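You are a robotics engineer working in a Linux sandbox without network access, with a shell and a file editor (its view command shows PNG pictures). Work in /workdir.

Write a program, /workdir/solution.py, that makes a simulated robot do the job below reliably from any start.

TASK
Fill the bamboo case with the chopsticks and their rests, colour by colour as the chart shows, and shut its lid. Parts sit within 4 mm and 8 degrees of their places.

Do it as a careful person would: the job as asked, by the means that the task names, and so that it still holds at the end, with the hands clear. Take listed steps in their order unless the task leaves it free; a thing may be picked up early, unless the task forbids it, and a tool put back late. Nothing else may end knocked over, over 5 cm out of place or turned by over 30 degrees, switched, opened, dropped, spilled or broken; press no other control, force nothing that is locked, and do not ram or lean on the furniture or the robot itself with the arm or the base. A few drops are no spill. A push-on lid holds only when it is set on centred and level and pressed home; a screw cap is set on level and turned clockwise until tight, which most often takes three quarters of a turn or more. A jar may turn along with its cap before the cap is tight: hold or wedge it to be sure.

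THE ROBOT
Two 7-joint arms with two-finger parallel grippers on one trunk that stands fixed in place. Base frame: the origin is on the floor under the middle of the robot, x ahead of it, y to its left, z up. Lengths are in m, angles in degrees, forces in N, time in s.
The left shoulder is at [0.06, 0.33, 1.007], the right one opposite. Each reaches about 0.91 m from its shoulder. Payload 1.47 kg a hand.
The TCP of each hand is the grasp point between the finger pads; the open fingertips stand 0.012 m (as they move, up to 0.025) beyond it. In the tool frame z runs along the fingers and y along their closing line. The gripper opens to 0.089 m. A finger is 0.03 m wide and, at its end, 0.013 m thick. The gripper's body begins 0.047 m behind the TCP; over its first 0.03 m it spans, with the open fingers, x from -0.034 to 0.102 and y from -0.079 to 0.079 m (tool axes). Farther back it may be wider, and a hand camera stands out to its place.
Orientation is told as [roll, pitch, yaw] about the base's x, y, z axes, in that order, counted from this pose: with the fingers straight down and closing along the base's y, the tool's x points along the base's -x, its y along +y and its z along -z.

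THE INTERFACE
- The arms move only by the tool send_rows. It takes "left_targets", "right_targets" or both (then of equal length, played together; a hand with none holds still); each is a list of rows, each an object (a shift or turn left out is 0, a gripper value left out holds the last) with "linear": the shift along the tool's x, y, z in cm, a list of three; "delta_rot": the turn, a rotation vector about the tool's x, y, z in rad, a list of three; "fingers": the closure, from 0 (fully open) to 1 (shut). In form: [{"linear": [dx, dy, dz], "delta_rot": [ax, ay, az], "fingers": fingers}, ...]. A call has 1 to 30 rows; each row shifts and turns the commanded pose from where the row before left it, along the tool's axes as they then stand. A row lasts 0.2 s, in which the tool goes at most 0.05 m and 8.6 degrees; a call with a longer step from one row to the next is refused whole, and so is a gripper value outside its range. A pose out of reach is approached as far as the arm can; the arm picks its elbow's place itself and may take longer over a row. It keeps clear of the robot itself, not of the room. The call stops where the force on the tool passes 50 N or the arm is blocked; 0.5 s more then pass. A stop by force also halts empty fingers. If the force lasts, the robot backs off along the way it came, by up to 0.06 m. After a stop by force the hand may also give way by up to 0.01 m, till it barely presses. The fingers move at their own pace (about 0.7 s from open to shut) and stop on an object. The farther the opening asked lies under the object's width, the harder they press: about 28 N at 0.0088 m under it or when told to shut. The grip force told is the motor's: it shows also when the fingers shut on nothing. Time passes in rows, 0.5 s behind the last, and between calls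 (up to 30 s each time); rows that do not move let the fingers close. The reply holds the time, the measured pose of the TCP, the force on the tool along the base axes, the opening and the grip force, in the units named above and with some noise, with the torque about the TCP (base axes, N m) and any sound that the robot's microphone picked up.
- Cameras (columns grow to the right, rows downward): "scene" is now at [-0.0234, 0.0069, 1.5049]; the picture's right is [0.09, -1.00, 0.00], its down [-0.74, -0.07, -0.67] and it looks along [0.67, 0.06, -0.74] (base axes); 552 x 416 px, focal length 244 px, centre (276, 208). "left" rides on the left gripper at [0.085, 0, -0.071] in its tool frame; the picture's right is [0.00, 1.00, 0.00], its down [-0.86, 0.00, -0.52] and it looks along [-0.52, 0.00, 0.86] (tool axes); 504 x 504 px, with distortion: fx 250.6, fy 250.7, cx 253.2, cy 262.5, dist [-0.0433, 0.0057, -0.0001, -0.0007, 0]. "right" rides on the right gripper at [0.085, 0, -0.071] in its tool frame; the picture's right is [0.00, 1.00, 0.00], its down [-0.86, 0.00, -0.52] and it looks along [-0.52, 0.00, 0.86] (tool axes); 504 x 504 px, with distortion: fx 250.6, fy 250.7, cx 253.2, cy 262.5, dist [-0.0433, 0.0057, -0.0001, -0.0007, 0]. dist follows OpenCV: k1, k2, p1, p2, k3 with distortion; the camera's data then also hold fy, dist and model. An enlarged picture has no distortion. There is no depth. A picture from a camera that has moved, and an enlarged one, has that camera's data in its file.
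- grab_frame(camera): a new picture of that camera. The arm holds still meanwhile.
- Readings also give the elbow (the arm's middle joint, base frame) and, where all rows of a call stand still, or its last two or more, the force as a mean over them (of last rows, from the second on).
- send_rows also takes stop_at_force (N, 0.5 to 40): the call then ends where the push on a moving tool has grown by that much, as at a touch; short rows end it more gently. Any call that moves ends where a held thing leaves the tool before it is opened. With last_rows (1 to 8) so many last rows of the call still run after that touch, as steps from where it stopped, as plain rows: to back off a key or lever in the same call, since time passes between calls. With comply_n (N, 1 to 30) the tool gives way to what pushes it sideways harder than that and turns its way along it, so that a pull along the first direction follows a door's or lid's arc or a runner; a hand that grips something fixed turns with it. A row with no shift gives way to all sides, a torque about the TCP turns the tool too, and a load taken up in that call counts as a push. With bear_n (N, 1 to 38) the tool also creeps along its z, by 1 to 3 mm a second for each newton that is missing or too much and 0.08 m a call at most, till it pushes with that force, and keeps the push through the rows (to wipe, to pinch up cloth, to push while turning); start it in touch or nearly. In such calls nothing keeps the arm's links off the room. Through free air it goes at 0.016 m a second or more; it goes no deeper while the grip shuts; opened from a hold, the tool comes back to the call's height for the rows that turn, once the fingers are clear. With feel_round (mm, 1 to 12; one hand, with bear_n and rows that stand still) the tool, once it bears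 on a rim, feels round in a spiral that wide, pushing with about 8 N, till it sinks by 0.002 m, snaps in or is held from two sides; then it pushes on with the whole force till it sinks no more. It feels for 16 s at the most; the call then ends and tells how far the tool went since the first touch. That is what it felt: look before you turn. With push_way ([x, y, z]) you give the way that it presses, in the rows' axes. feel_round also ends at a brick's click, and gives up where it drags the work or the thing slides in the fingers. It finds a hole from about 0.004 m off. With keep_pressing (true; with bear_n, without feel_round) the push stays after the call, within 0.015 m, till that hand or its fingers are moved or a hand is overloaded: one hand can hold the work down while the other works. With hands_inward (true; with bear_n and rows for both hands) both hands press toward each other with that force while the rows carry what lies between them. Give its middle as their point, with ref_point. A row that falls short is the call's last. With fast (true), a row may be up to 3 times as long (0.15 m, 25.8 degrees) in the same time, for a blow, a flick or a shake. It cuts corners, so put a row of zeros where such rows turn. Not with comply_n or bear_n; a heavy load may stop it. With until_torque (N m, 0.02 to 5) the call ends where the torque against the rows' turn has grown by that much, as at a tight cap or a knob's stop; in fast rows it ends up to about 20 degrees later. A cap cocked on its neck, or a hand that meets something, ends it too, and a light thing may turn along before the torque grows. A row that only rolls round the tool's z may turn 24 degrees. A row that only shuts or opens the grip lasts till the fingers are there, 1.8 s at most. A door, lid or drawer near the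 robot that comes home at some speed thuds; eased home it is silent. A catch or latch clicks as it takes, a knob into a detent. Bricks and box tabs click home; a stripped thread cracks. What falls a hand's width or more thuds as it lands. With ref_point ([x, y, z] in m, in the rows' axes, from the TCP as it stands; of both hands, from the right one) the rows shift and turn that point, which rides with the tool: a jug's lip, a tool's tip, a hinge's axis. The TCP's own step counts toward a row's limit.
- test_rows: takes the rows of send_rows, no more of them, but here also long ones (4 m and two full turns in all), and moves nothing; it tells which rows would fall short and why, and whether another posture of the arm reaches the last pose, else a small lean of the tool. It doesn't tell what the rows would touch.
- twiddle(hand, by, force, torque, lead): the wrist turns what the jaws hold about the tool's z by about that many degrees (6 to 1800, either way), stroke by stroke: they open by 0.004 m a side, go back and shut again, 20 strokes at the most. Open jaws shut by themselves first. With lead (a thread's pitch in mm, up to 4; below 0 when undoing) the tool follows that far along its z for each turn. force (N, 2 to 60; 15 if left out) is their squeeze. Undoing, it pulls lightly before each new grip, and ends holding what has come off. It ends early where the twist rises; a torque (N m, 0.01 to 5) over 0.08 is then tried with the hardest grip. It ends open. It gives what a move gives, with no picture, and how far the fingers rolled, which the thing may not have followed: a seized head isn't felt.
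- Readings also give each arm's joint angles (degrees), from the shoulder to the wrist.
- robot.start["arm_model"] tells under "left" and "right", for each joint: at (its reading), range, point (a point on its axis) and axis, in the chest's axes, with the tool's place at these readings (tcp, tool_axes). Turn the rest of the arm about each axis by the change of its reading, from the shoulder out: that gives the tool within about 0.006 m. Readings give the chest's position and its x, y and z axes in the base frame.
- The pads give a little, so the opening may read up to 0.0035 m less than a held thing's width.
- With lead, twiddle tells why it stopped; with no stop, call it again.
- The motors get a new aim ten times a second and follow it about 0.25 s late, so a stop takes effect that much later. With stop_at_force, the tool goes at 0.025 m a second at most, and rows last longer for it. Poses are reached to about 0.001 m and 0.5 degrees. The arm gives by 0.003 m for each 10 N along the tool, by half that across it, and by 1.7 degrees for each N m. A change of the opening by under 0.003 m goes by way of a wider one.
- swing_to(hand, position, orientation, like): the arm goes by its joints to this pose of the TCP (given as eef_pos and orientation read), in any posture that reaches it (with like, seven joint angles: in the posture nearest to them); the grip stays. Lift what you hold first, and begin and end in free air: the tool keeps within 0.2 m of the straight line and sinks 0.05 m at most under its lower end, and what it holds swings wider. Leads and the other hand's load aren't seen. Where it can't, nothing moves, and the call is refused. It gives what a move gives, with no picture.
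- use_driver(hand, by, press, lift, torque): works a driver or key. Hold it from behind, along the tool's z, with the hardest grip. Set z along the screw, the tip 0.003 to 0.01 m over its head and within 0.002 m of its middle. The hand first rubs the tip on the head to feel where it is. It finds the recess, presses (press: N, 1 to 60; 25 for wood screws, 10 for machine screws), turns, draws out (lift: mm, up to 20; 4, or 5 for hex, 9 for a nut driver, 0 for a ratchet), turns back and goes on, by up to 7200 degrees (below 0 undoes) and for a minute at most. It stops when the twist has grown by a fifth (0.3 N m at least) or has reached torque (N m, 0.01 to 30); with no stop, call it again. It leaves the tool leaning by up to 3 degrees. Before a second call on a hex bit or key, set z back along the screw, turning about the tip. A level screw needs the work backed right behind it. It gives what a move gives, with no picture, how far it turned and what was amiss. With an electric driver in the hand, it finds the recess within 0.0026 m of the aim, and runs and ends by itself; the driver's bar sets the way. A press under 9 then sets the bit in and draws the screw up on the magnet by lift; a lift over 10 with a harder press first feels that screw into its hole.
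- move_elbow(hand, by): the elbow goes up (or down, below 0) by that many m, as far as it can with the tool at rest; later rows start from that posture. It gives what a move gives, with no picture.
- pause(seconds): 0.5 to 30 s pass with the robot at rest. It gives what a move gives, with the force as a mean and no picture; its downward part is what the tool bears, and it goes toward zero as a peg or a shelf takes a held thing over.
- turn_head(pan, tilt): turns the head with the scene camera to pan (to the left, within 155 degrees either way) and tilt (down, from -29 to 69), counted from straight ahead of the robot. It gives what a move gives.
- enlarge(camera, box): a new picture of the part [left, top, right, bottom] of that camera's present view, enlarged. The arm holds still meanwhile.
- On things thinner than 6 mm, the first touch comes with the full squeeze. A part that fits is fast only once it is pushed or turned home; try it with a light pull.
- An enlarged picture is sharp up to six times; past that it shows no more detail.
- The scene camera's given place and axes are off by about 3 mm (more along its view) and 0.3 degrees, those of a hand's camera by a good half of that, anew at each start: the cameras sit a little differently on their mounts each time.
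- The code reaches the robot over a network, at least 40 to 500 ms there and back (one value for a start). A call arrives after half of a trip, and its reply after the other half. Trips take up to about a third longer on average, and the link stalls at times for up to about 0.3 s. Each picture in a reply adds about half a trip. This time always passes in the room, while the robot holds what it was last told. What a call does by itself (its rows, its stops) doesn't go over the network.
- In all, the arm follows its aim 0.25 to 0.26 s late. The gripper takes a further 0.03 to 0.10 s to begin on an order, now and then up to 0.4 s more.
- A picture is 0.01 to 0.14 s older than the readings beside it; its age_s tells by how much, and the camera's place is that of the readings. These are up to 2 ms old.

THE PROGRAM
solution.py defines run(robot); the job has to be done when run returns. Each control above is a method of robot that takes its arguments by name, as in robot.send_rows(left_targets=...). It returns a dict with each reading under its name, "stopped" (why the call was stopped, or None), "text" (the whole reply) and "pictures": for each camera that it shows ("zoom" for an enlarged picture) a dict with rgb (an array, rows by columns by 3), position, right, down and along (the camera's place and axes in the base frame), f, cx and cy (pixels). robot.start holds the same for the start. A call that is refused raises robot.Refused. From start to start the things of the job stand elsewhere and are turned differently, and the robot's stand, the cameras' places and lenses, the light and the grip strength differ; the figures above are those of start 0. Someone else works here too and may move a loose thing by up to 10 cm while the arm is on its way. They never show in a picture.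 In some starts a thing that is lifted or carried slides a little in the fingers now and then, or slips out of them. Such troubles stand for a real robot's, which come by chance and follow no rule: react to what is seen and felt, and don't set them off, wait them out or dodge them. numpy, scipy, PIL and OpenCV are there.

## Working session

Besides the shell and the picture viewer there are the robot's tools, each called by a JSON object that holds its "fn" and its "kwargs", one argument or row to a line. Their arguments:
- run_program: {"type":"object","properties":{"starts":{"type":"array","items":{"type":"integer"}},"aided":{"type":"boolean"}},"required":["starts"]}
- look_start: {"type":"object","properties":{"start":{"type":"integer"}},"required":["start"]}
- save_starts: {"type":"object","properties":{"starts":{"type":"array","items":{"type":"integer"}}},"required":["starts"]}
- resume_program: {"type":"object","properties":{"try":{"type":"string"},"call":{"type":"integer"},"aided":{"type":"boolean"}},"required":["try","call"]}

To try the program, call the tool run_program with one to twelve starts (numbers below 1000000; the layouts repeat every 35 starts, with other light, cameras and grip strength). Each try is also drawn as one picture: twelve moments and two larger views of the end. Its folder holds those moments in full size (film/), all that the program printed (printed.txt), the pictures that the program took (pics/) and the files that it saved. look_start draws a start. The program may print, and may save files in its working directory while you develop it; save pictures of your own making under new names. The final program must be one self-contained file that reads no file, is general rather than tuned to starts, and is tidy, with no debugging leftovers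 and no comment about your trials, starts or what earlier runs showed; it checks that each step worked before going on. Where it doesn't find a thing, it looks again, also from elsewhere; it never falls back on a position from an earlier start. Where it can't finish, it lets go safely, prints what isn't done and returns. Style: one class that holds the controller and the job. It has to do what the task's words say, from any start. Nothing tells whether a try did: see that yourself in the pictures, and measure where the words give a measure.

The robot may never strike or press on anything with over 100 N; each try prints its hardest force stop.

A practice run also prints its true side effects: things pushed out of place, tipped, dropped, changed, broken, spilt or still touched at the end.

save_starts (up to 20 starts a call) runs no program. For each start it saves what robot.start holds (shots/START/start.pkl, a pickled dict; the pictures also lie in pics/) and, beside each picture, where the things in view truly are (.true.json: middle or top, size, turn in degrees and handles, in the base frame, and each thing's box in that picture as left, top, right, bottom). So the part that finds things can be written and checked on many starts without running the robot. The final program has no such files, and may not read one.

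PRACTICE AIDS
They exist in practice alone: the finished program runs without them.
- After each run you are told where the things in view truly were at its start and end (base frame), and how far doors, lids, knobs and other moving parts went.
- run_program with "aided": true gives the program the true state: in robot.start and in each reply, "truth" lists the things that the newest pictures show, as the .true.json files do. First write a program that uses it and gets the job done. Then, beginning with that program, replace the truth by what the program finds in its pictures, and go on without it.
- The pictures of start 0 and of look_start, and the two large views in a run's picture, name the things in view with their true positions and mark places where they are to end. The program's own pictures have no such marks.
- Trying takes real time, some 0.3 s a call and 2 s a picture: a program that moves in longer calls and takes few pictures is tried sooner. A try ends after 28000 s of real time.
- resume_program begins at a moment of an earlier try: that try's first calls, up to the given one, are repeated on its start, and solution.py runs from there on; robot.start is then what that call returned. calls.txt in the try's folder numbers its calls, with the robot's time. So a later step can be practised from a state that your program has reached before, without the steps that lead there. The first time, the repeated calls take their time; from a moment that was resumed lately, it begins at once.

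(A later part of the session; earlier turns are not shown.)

{"fn": "run_program", "kwargs": {
  "starts": [2105,2108,2119,2126,2134,2135,2112,2132,2128,2109],
  "aided": true
}}

```text
start 2105: the program ran to its end; ended at 940 s after 581 calls; force stops 0; side effects: none; picture: runs/037_start2105/film.png
truly, at the start (base frame, m): bamboo case middle [0.66, 0.266, 0.753], turned -9.0 degrees; red chopstick rest middle [0.525, 0.097, 0.748], turned 129.0 degrees; red chopstick middle [0.7, 0.533, 0.758], turned 0.0 degrees; red chopstick middle [0.7, -0.035, 0.758], turned 180.0 degrees; yellow chopstick rest middle [0.536, 0.604, 0.748], turned -136.0 degrees; yellow chopstick middle [0.7, 0.477, 0.758], turned 0.0 degrees; yellow chopstick middle [0.7, -0.091, 0.758], turned 180.0 degrees; green chopstick rest middle [0.549, 0.013, 0.748], turned -126.0 degrees; green chopstick middle [0.7, 0.561, 0.758], turned 0.0 degrees; green chopstick middle [0.7, -0.063, 0.758], turned 180.0 degrees; blue chopstick rest middle [0.525, 0.447, 0.748], turned 26.0 degrees; blue chopstick middle [0.7, 0.449, 0.758], turned 0.0 degrees; blue chopstick middle [0.7, -0.007, 0.758], turned 180.0 degrees; black chopstick rest middle [0.501, 0.019, 0.748], turned -76.0 degrees; black chopstick middle [0.7, 0.505, 0.758], turned 0.0 degrees; black chopstick middle [0.7, 0.021, 0.758], turned 180.0 degrees
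truly, at the end (base frame, m): bamboo case middle [0.656, 0.233, 0.753], turned -9.0 degrees; red chopstick rest middle [0.553, 0.328, 0.753], turned 171.0 degrees; red chopstick middle [0.7, 0.295, 0.758], turned -9.0 degrees; red chopstick middle [0.703, 0.31, 0.758], turned -10.0 degrees; yellow chopstick rest middle [0.546, 0.289, 0.753], turned 171.0 degrees; yellow chopstick middle [0.697, 0.273, 0.758], turned -9.0 degrees; yellow chopstick middle [0.694, 0.258, 0.758], turned -9.0 degrees; green chopstick rest middle [0.541, 0.252, 0.753], turned -9.0 degrees; green chopstick middle [0.687, 0.22, 0.758], turned -9.0 degrees; green chopstick middle [0.689, 0.236, 0.758], turned -9.0 degrees; blue chopstick rest middle [0.534, 0.214, 0.753], turned 171.0 degrees; blue chopstick middle [0.682, 0.183, 0.758], turned -9.0 degrees; blue chopstick middle [0.684, 0.199, 0.758], turned -9.0 degrees; black chopstick rest middle [0.529, 0.177, 0.753], turned -9.0 degrees; black chopstick middle [0.679, 0.159, 0.758], turned -9.0 degrees; chopstick bundle middle [0.639, 0.664, 0.752], turned -91.0 degrees
Done: the case is packed and its lid is shut.

start 2108: the program ran to its end; ended at 1207 s after 830 calls; force stops 0; side effects: none; picture: runs/037_start2108/film.png
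truly, at the start (base frame, m): bamboo case middle [0.72, 0.149, 0.753], turned -19.0 degrees; red chopstick rest middle [0.595, -0.116, 0.748], turned 127.0 degrees; red chopstick middle [0.75, 0.433, 0.758], turned 0.0 degrees; red chopstick middle [0.75, -0.135, 0.758], turned 180.0 degrees; yellow chopstick rest middle [0.596, 0.509, 0.748], turned -34.0 degrees; yellow chopstick middle [0.75, 0.377, 0.758], turned 0.0 degrees; yellow chopstick middle [0.75, -0.191, 0.758], turned 180.0 degrees; green chopstick rest middle [0.601, -0.188, 0.748], turned 55.0 degrees; green chopstick middle [0.75, 0.461, 0.758], turned 0.0 degrees; green chopstick middle [0.75, -0.163, 0.758], turned 180.0 degrees; blue chopstick rest middle [0.569, 0.359, 0.748], turned -100.0 degrees; blue chopstick middle [0.75, 0.349, 0.758], turned 0.0 degrees; blue chopstick middle [0.75, -0.107, 0.758], turned 180.0 degrees; black chopstick rest middle [0.533, -0.167, 0.748], turned 162.0 degrees; black chopstick middle [0.75, 0.405, 0.758], turned 0.0 degrees; black chopstick middle [0.75, -0.079, 0.758], turned 180.0 degrees
truly, at the end (base frame, m): bamboo case middle [0.71, 0.118, 0.753], turned -19.0 degrees; red chopstick rest middle [0.625, 0.229, 0.753], turned 161.0 degrees; red chopstick middle [0.765, 0.172, 0.758], turned -19.0 degrees; red chopstick middle [0.769, 0.188, 0.758], turned -19.0 degrees; yellow chopstick rest middle [0.612, 0.194, 0.753], turned -19.0 degrees; yellow chopstick middle [0.752, 0.136, 0.758], turned -19.0 degrees; yellow chopstick middle [0.756, 0.152, 0.758], turned -19.0 degrees; green chopstick rest middle [0.601, 0.156, 0.753], turned 161.0 degrees; green chopstick middle [0.739, 0.099, 0.758], turned -19.0 degrees; green chopstick middle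 [0.744, 0.115, 0.758], turned -19.0 degrees; blue chopstick rest middle [0.587, 0.12, 0.753], turned 161.0 degrees; blue chopstick middle [0.728, 0.064, 0.758], turned -19.0 degrees; blue chopstick middle [0.732, 0.079, 0.758], turned -19.0 degrees; black chopstick rest middle [0.576, 0.085, 0.753], turned 161.0 degrees; black chopstick middle [0.72, 0.042, 0.758], turned -19.0 degrees; black chopstick middle [0.714, 0.028, 0.758], turned -19.0 degrees
Done: the case is packed and its lid is shut.

start 2119: the program ran to its end; ended at 3011 s after 1802 calls; force stops 0; side effects: none; picture: runs/037_start2119/film.png
truly, at the start (base frame, m): bamboo case middle [0.545, 0.247, 0.753], turned -171.0 degrees; red chopstick rest middle [0.397, 0.007, 0.748], turned -30.0 degrees; red chopstick middle [0.6, 0.533, 0.758], turned 0.0 degrees; red chopstick middle [0.6, -0.035, 0.758], turned 180.0 degrees; yellow chopstick rest middle [0.428, 0.598, 0.748], turned -91.0 degrees; yellow chopstick middle [0.6, 0.477, 0.758], turned 0.0 degrees; yellow chopstick middle [0.6, -0.091, 0.758], turned 180.0 degrees; green chopstick rest middle [0.415, -0.106, 0.748], turned -161.0 degrees; green chopstick middle [0.6, 0.561, 0.758], turned 0.0 degrees; green chopstick middle [0.6, -0.063, 0.758], turned 180.0 degrees; blue chopstick rest middle [0.424, 0.507, 0.748], turned -127.0 degrees; blue chopstick middle [0.6, 0.449, 0.758], turned 0.0 degrees; blue chopstick middle [0.6, -0.007, 0.758], turned 180.0 degrees; black chopstick rest middle [0.407, -0.04, 0.748], turned -12.0 degrees; black chopstick middle [0.6, 0.505, 0.758], turned 0.0 degrees; black chopstick middle [0.6, 0.021, 0.758], turned 180.0 degrees
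truly, at the end (base frame, m): bamboo case middle [0.545, 0.246, 0.753], turned -171.0 degrees; red chopstick rest middle [0.673, 0.189, 0.753], turned 10.0 degrees; red chopstick middle [0.526, 0.158, 0.758], turned -171.0 degrees; red chopstick middle [0.522, 0.173, 0.758], turned -171.0 degrees; yellow chopstick rest middle [0.666, 0.227, 0.753], turned 9.0 degrees; yellow chopstick middle [0.52, 0.195, 0.758], turned -171.0 degrees; yellow chopstick middle [0.516, 0.211, 0.758], turned -171.0 degrees; green chopstick rest middle [0.66, 0.265, 0.753], turned 9.0 degrees; green chopstick middle [0.514, 0.232, 0.758], turned -171.0 degrees; green chopstick middle [0.511, 0.248, 0.758], turned -171.0 degrees; blue chopstick rest middle [0.654, 0.303, 0.753], turned -170.0 degrees; blue chopstick middle [0.508, 0.27, 0.758], turned -171.0 degrees; blue chopstick middle [0.504, 0.285, 0.758], turned -171.0 degrees; black chopstick rest middle [0.398, 0.007, 0.748], turned -179.0 degrees; black chopstick middle [0.501, 0.308, 0.758], turned -171.0 degrees; black chopstick middle [0.498, 0.323, 0.758], turned -170.0 degrees
Not done: not in its place: black rest. 14 of 15 parts are packed and the lid isn't shut.

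start 2126: the program ran to its end; ended at 908 s after 584 calls; force stops 0; side effects: none; picture: runs/037_start2126/film.png
truly, at the start (base frame, m): bamboo case middle [0.67, 0.05, 0.753], turned -13.0 degrees; red chopstick rest middle [0.514, -0.139, 0.748], turned 126.0 degrees; red chopstick middle [0.7, 0.383, 0.758], turned 0.0 degrees; red chopstick middle [0.7, -0.185, 0.758], turned 180.0 degrees; yellow chopstick rest middle [0.54, 0.409, 0.748], turned 159.0 degrees; yellow chopstick middle [0.7, 0.327, 0.758], turned 0.0 degrees; yellow chopstick middle [0.7, -0.241, 0.758], turned 180.0 degrees; green chopstick rest middle [0.459, -0.158, 0.748], turned -103.0 degrees; green chopstick middle [0.7, 0.411, 0.758], turned 0.0 degrees; green chopstick middle [0.7, -0.213, 0.758], turned 180.0 degrees; blue chopstick rest middle [0.537, 0.234, 0.748], turned -126.0 degrees; blue chopstick middle [0.7, 0.299, 0.758], turned 0.0 degrees; blue chopstick middle [0.7, -0.157, 0.758], turned 180.0 degrees; black chopstick rest middle [0.504, -0.228, 0.748], turned 12.0 degrees; black chopstick middle [0.7, 0.355, 0.758], turned 0.0 degrees; black chopstick middle [0.7, -0.129, 0.758], turned 180.0 degrees
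truly, at the end (base frame, m): bamboo case middle [0.671, 0.053, 0.753], turned -13.0 degrees; red chopstick rest middle [0.575, 0.153, 0.753], turned 167.0 degrees; red chopstick middle [0.72, 0.112, 0.758], turned -13.0 degrees; red chopstick middle [0.723, 0.127, 0.758], turned -13.0 degrees; yellow chopstick rest middle [0.566, 0.116, 0.753], turned 167.0 degrees; yellow chopstick middle [0.71, 0.074, 0.758], turned -13.0 degrees; yellow chopstick middle [0.714, 0.091, 0.758], turned -13.0 degrees; green chopstick rest middle [0.558, 0.08, 0.753], turned 167.0 degrees; green chopstick middle [0.703, 0.038, 0.758], turned -13.0 degrees; green chopstick middle [0.705, 0.054, 0.758], turned -13.0 degrees; blue chopstick rest middle [0.549, 0.043, 0.753], turned -13.0 degrees; blue chopstick middle [0.697, 0.016, 0.758], turned -13.0 degrees; blue chopstick middle [0.693, 0.001, 0.758], turned -13.0 degrees; black chopstick rest middle [0.541, 0.006, 0.753], turned -13.0 degrees; black chopstick middle [0.689, -0.021, 0.758], turned -13.0 degrees; black chopstick middle [0.684, -0.037, 0.758], turned -13.0 degrees
Done: the case is packed and its lid is shut.

start 2134: the program ran to its end; ended at 1054 s after 553 calls; force stops 0; side effects: none; picture: runs/037_start2134/film.png
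truly, at the start (base frame, m): bamboo case middle [0.683, 0.223, 0.753], turned -6.0 degrees; red chopstick rest middle [0.538, 0.047, 0.748], turned 155.0 degrees; red chopstick middle [0.7, 0.483, 0.758], turned 0.0 degrees; red chopstick middle [0.7, -0.085, 0.758], turned 180.0 degrees; yellow chopstick rest middle [0.519, 0.47, 0.748], turned -12.0 degrees; yellow chopstick middle [0.7, 0.427, 0.758], turned 0.0 degrees; yellow chopstick middle [0.7, -0.141, 0.758], turned 180.0 degrees; green chopstick rest middle [0.549, -0.101, 0.748], turned 170.0 degrees; green chopstick middle [0.7, 0.511, 0.758], turned 0.0 degrees; green chopstick middle [0.7, -0.113, 0.758], turned 180.0 degrees; blue chopstick rest middle [0.499, 0.403, 0.748], turned 113.0 degrees; blue chopstick middle [0.7, 0.399, 0.758], turned 0.0 degrees; blue chopstick middle [0.7, -0.057, 0.758], turned 180.0 degrees; black chopstick rest middle [0.48, -0.121, 0.748], turned -10.0 degrees; black chopstick middle [0.7, 0.455, 0.758], turned 0.0 degrees; black chopstick middle [0.7, -0.029, 0.758], turned 180.0 degrees
truly, at the end (base frame, m): bamboo case middle [0.68, 0.187, 0.753], turned -6.0 degrees; red chopstick rest middle [0.57, 0.274, 0.753], turned 175.0 degrees; red chopstick middle [0.72, 0.252, 0.758], turned -6.0 degrees; red chopstick middle [0.721, 0.268, 0.758], turned -6.0 degrees; yellow chopstick rest middle [0.566, 0.236, 0.753], turned 174.0 degrees; yellow chopstick middle [0.717, 0.214, 0.758], turned -6.0 degrees; yellow chopstick middle [0.717, 0.229, 0.758], turned -6.0 degrees; green chopstick rest middle [0.562, 0.197, 0.753], turned 174.0 degrees; green chopstick middle [0.712, 0.175, 0.758], turned -6.0 degrees; green chopstick middle [0.713, 0.191, 0.758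], turned -6.0 degrees; blue chopstick rest middle [0.559, 0.16, 0.753], turned -6.0 degrees; blue chopstick middle [0.708, 0.139, 0.758], turned -6.0 degrees; blue chopstick middle [0.708, 0.153, 0.758], turned -6.0 degrees; black chopstick rest middle [0.554, 0.123, 0.753], turned -6.0 degrees; black chopstick middle [0.707, 0.115, 0.758], turned -5.0 degrees; black chopstick middle [0.704, 0.1, 0.758], turned -6.0 degrees
Done: the case is packed and its lid is shut.

start 2135: the program ran to its end; ended at 782 s after 556 calls; force stops 0; side effects: none; picture: runs/037_start2135/film.png
truly, at the start (base frame, m): bamboo case middle [0.703, 0.061, 0.753], turned -87.0 degrees; red chopstick rest middle [0.557, -0.047, 0.748], turned -106.0 degrees; red chopstick middle [0.75, 0.383, 0.758], turned 0.0 degrees; red chopstick middle [0.75, -0.185, 0.758], turned 180.0 degrees; yellow chopstick rest middle [0.555, 0.436, 0.748], turned -54.0 degrees; yellow chopstick middle [0.75, 0.327, 0.758], turned 0.0 degrees; yellow chopstick middle [0.75, -0.241, 0.758], turned 180.0 degrees; green chopstick rest middle [0.593, -0.237, 0.748], turned 13.0 degrees; green chopstick middle [0.75, 0.411, 0.758], turned 0.0 degrees; green chopstick middle [0.75, -0.213, 0.758], turned 180.0 degrees; blue chopstick rest middle [0.57, 0.343, 0.748], turned 65.0 degrees; blue chopstick middle [0.75, 0.299, 0.758], turned 0.0 degrees; blue chopstick middle [0.75, -0.157, 0.758], turned 180.0 degrees; black chopstick rest middle [0.538, -0.154, 0.748], turned 107.0 degrees; black chopstick middle [0.75, 0.355, 0.758], turned 0.0 degrees; black chopstick middle [0.75, -0.129, 0.758], turned 180.0 degrees
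truly, at the end (base frame, m): bamboo case middle [0.7, 0.06, 0.753], turned -87.0 degrees; red chopstick rest middle [0.77, 0.181, 0.753], turned -86.0 degrees; red chopstick middle [0.77, 0.029, 0.758], turned -87.0 degrees; red chopstick middle [0.785, 0.029, 0.758], turned -87.0 degrees; yellow chopstick rest middle [0.732, 0.178, 0.753], turned 93.0 degrees; yellow chopstick middle [0.733, 0.027, 0.758], turned -87.0 degrees; yellow chopstick middle [0.748, 0.029, 0.758], turned -87.0 degrees; green chopstick rest middle [0.694, 0.175, 0.753], turned -88.0 degrees; green chopstick middle [0.71, 0.025, 0.758], turned -87.0 degrees; green chopstick middle [0.695, 0.026, 0.758], turned -87.0 degrees; blue chopstick rest middle [0.656, 0.173, 0.753], turned -87.0 degrees; blue chopstick middle [0.672, 0.024, 0.758], turned -87.0 degrees; blue chopstick middle [0.656, 0.023, 0.758], turned -87.0 degrees; black chopstick rest middle [0.619, 0.172, 0.753], turned -87.0 degrees; black chopstick middle [0.634, 0.023, 0.758], turned -87.0 degrees
Done: the case is packed and its lid is shut.

start 2112: the program ran to its end; ended at 1245 s after 642 calls; force stops 0; side effects: none; picture: runs/037_start2112/film.png
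truly, at the start (base frame, m): bamboo case middle [0.598, 0.167, 0.753], turned -86.0 degrees; red chopstick rest middle [0.551, -0.062, 0.748], turned 115.0 degrees; red chopstick middle [0.7, 0.433, 0.758], turned 0.0 degrees; red chopstick middle [0.7, -0.135, 0.758], turned 180.0 degrees; yellow chopstick rest middle [0.499, 0.472, 0.748], turned 97.0 degrees; yellow chopstick middle [0.7, 0.377, 0.758], turned 0.0 degrees; yellow chopstick middle [0.7, -0.191, 0.758], turned 180.0 degrees; green chopstick rest middle [0.496, -0.203, 0.748], turned 0.0 degrees; green chopstick middle [0.7, 0.461, 0.758], turned 0.0 degrees; green chopstick middle [0.7, -0.163, 0.758], turned 180.0 degrees; blue chopstick rest middle [0.506, 0.403, 0.748], turned 6.0 degrees; blue chopstick middle [0.7, 0.349, 0.758], turned 0.0 degrees; blue chopstick middle [0.7, -0.107, 0.758], turned 180.0 degrees; black chopstick rest middle [0.5, -0.122, 0.748], turned -162.0 degrees; black chopstick middle [0.7, 0.405, 0.758], turned 0.0 degrees; black chopstick middle [0.7, -0.079, 0.758], turned 180.0 degrees
truly, at the end (base frame, m): bamboo case middle [0.6, 0.166, 0.753], turned -86.0 degrees; red chopstick rest middle [0.666, 0.288, 0.753], turned -86.0 degrees; red chopstick middle [0.671, 0.137, 0.758], turned -86.0 degrees; red chopstick middle [0.685, 0.138, 0.758], turned -86.0 degrees; yellow chopstick rest middle [0.629, 0.285, 0.753], turned -86.0 degrees; yellow chopstick middle [0.649, 0.135, 0.758], turned -86.0 degrees; yellow chopstick middle [0.633, 0.134, 0.758], turned -86.0 degrees; green chopstick rest middle [0.59, 0.283, 0.753], turned -86.0 degrees; green chopstick middle [0.595, 0.131, 0.758], turned -86.0 degrees; green chopstick middle [0.611, 0.132,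 0.758], turned -86.0 degrees; blue chopstick rest middle [0.554, 0.28, 0.753], turned -86.0 degrees; blue chopstick middle [0.573, 0.131, 0.758], turned -86.0 degrees; blue chopstick middle [0.556, 0.128, 0.758], turned -86.0 degrees; black chopstick rest middle [0.515, 0.277, 0.753], turned -86.0 degrees; black chopstick middle [0.535, 0.127, 0.758], turned -85.0 degrees; chopstick bundle middle [0.633, 0.617, 0.752], turned -90.0 degrees
Done: the case is packed and its lid is shut.

start 2132: the program ran to its end; ended at 957 s after 591 calls; force stops 0; side effects: none; picture: runs/037_start2132/film.png
truly, at the start (base frame, m): bamboo case middle [0.551, 0.169, 0.753], turned -91.0 degrees; red chopstick rest middle [0.388, 0.037, 0.748], turned 48.0 degrees; red chopstick middle [0.6, 0.483, 0.758], turned 0.0 degrees; red chopstick middle [0.6, -0.085, 0.758], turned 180.0 degrees; yellow chopstick rest middle [0.435, 0.534, 0.748], turned 110.0 degrees; yellow chopstick middle [0.6, 0.427, 0.758], turned 0.0 degrees; yellow chopstick middle [0.6, -0.141, 0.758], turned 180.0 degrees; green chopstick rest middle [0.365, -0.09, 0.748], turned 113.0 degrees; green chopstick middle [0.6, 0.511, 0.758], turned 0.0 degrees; green chopstick middle [0.6, -0.113, 0.758], turned 180.0 degrees; blue chopstick rest middle [0.419, 0.445, 0.748], turned 29.0 degrees; blue chopstick middle [0.6, 0.399, 0.758], turned 0.0 degrees; blue chopstick middle [0.6, -0.057, 0.758], turned 180.0 degrees; black chopstick rest middle [0.438, -0.054, 0.748], turned -178.0 degrees; black chopstick middle [0.6, 0.455, 0.758], turned 0.0 degrees; black chopstick middle [0.6, -0.029, 0.758], turned 180.0 degrees
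truly, at the end (base frame, m): bamboo case middle [0.55, 0.169, 0.753], turned -91.0 degrees; red chopstick rest middle [0.629, 0.286, 0.753], turned -91.0 degrees; red chopstick middle [0.633, 0.134, 0.758], turned -91.0 degrees; red chopstick middle [0.617, 0.134, 0.758], turned -91.0 degrees; yellow chopstick rest middle [0.59, 0.285, 0.753], turned 89.0 degrees; yellow chopstick middle [0.58, 0.135, 0.758], turned -91.0 degrees; yellow chopstick middle [0.595, 0.135, 0.758], turned -91.0 degrees; green chopstick rest middle [0.553, 0.287, 0.753], turned -91.0 degrees; green chopstick middle [0.557, 0.136, 0.758], turned -91.0 degrees; green chopstick middle [0.542, 0.136, 0.758], turned -91.0 degrees; blue chopstick rest middle [0.514, 0.288, 0.753], turned -91.0 degrees; blue chopstick middle [0.52, 0.138, 0.758], turned -91.0 degrees; blue chopstick middle [0.504, 0.136, 0.758], turned -91.0 degrees; black chopstick rest middle [0.477, 0.288, 0.753], turned -91.0 degrees; black chopstick middle [0.465, 0.138, 0.758], turned -91.0 degrees; black chopstick middle [0.48, 0.138, 0.758], turned -91.0 degrees
Done: the case is packed and its lid is shut.

start 2128: the program ran to its end; ended at 1143 s after 563 calls; force stops 0; side effects: none; picture: runs/037_start2128/film.png
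truly, at the start (base frame, m): bamboo case middle [0.498, 0.152, 0.753], turned -92.0 degrees; red chopstick rest middle [0.427, -0.06, 0.748], turned -162.0 degrees; red chopstick middle [0.6, 0.433, 0.758], turned 0.0 degrees; red chopstick middle [0.6, -0.135, 0.758], turned 180.0 degrees; yellow chopstick rest middle [0.404, 0.509, 0.748], turned 168.0 degrees; yellow chopstick middle [0.6, 0.377, 0.758], turned 0.0 degrees; yellow chopstick middle [0.6, -0.191, 0.758], turned 180.0 degrees; green chopstick rest middle [0.392, -0.174, 0.748], turned -105.0 degrees; green chopstick middle [0.6, 0.461, 0.758], turned 0.0 degrees; green chopstick middle [0.6, -0.163, 0.758], turned 180.0 degrees; blue chopstick rest middle [0.432, 0.36, 0.748], turned 87.0 degrees; blue chopstick middle [0.6, 0.349, 0.758], turned 0.0 degrees; blue chopstick middle [0.6, -0.107, 0.758], turned 180.0 degrees; black chopstick rest middle [0.444, -0.152, 0.748], turned 52.0 degrees; black chopstick middle [0.6, 0.405, 0.758], turned 0.0 degrees; black chopstick middle [0.6, -0.079, 0.758], turned 180.0 degrees
truly, at the end (base frame, m): bamboo case middle [0.499, 0.152, 0.753], turned -91.0 degrees; red chopstick rest middle [0.578, 0.269, 0.753], turned -91.0 degrees; red chopstick middle [0.583, 0.116, 0.758], turned -91.0 degrees; red chopstick middle [0.567, 0.116, 0.758], turned -91.0 degrees; yellow chopstick rest middle [0.541, 0.269, 0.753], turned -91.0 degrees; yellow chopstick middle [0.529, 0.119, 0.758], turned -91.0 degrees; yellow chopstick middle [0.545, 0.117, 0.758], turned -91.0 degrees; green chopstick rest middle [0.501, 0.269, 0.753], turned 89.0 degrees; green chopstick middle [0.491, 0.12, 0.758], turned -91.0 degrees; green chopstick middle [0.507, 0.118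, 0.758], turned -91.0 degrees; blue chopstick rest middle [0.464, 0.271, 0.753], turned -90.0 degrees; blue chopstick middle [0.453, 0.121, 0.758], turned -92.0 degrees; blue chopstick middle [0.469, 0.12, 0.758], turned -91.0 degrees; black chopstick rest middle [0.427, 0.271, 0.753], turned -91.0 degrees; black chopstick middle [0.43, 0.121, 0.758], turned -91.0 degrees; black chopstick middle [0.414, 0.12, 0.758], turned -92.0 degrees
Done: the case is packed and its lid is shut.

start 2109: the program ran to its end; ended at 717 s after 517 calls; force stops 0; side effects: none; picture: runs/037_start2109/film.png
truly, at the start (base frame, m): bamboo case middle [0.597, 0.258, 0.753], turned -95.0 degrees; red chopstick rest middle [0.503, 0.044, 0.748], turned 90.0 degrees; red chopstick middle [0.65, 0.533, 0.758], turned 0.0 degrees; red chopstick middle [0.65, -0.035, 0.758], turned 180.0 degrees; yellow chopstick rest middle [0.499, 0.481, 0.748], turned -87.0 degrees; yellow chopstick middle [0.65, 0.477, 0.758], turned 0.0 degrees; yellow chopstick middle [0.65, -0.091, 0.758], turned 180.0 degrees; green chopstick rest middle [0.427, -0.099, 0.748], turned 17.0 degrees; green chopstick middle [0.65, 0.561, 0.758], turned 0.0 degrees; green chopstick middle [0.65, -0.063, 0.758], turned 180.0 degrees; blue chopstick rest middle [0.429, 0.552, 0.748], turned 94.0 degrees; blue chopstick middle [0.65, 0.449, 0.758], turned 0.0 degrees; blue chopstick middle [0.65, -0.007, 0.758], turned 180.0 degrees; black chopstick rest middle [0.483, -0.052, 0.748], turned 28.0 degrees; black chopstick middle [0.65, 0.505, 0.758], turned 0.0 degrees; black chopstick middle [0.65, 0.021, 0.758], turned 180.0 degrees
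truly, at the end (base frame, m): bamboo case middle [0.597, 0.258, 0.753], turned -96.0 degrees; red chopstick rest middle [0.683, 0.366, 0.753], turned -96.0 degrees; red chopstick middle [0.661, 0.219, 0.758], turned -95.0 degrees; red chopstick middle [0.677, 0.217, 0.758], turned -95.0 degrees; yellow chopstick rest middle [0.645, 0.37, 0.753], turned 85.0 degrees; yellow chopstick middle [0.624, 0.221, 0.758], turned -96.0 degrees; yellow chopstick middle [0.639, 0.22, 0.758], turned -96.0 degrees; green chopstick rest middle [0.607, 0.374, 0.753], turned -96.0 degrees; green chopstick middle [0.586, 0.225, 0.758], turned -96.0 degrees; green chopstick middle [0.601, 0.226, 0.758], turned -96.0 degrees; blue chopstick rest middle [0.57, 0.377, 0.753], turned 84.0 degrees; blue chopstick middle [0.564, 0.228, 0.758], turned -96.0 degrees; blue chopstick middle [0.548, 0.23, 0.758], turned -95.0 degrees; black chopstick rest middle [0.532, 0.381, 0.753], turned 84.0 degrees; black chopstick middle [0.509, 0.232, 0.758], turned -96.0 degrees; black chopstick middle [0.525, 0.23, 0.758], turned -96.0 degrees
Done: the case is packed and its lid is shut.
```

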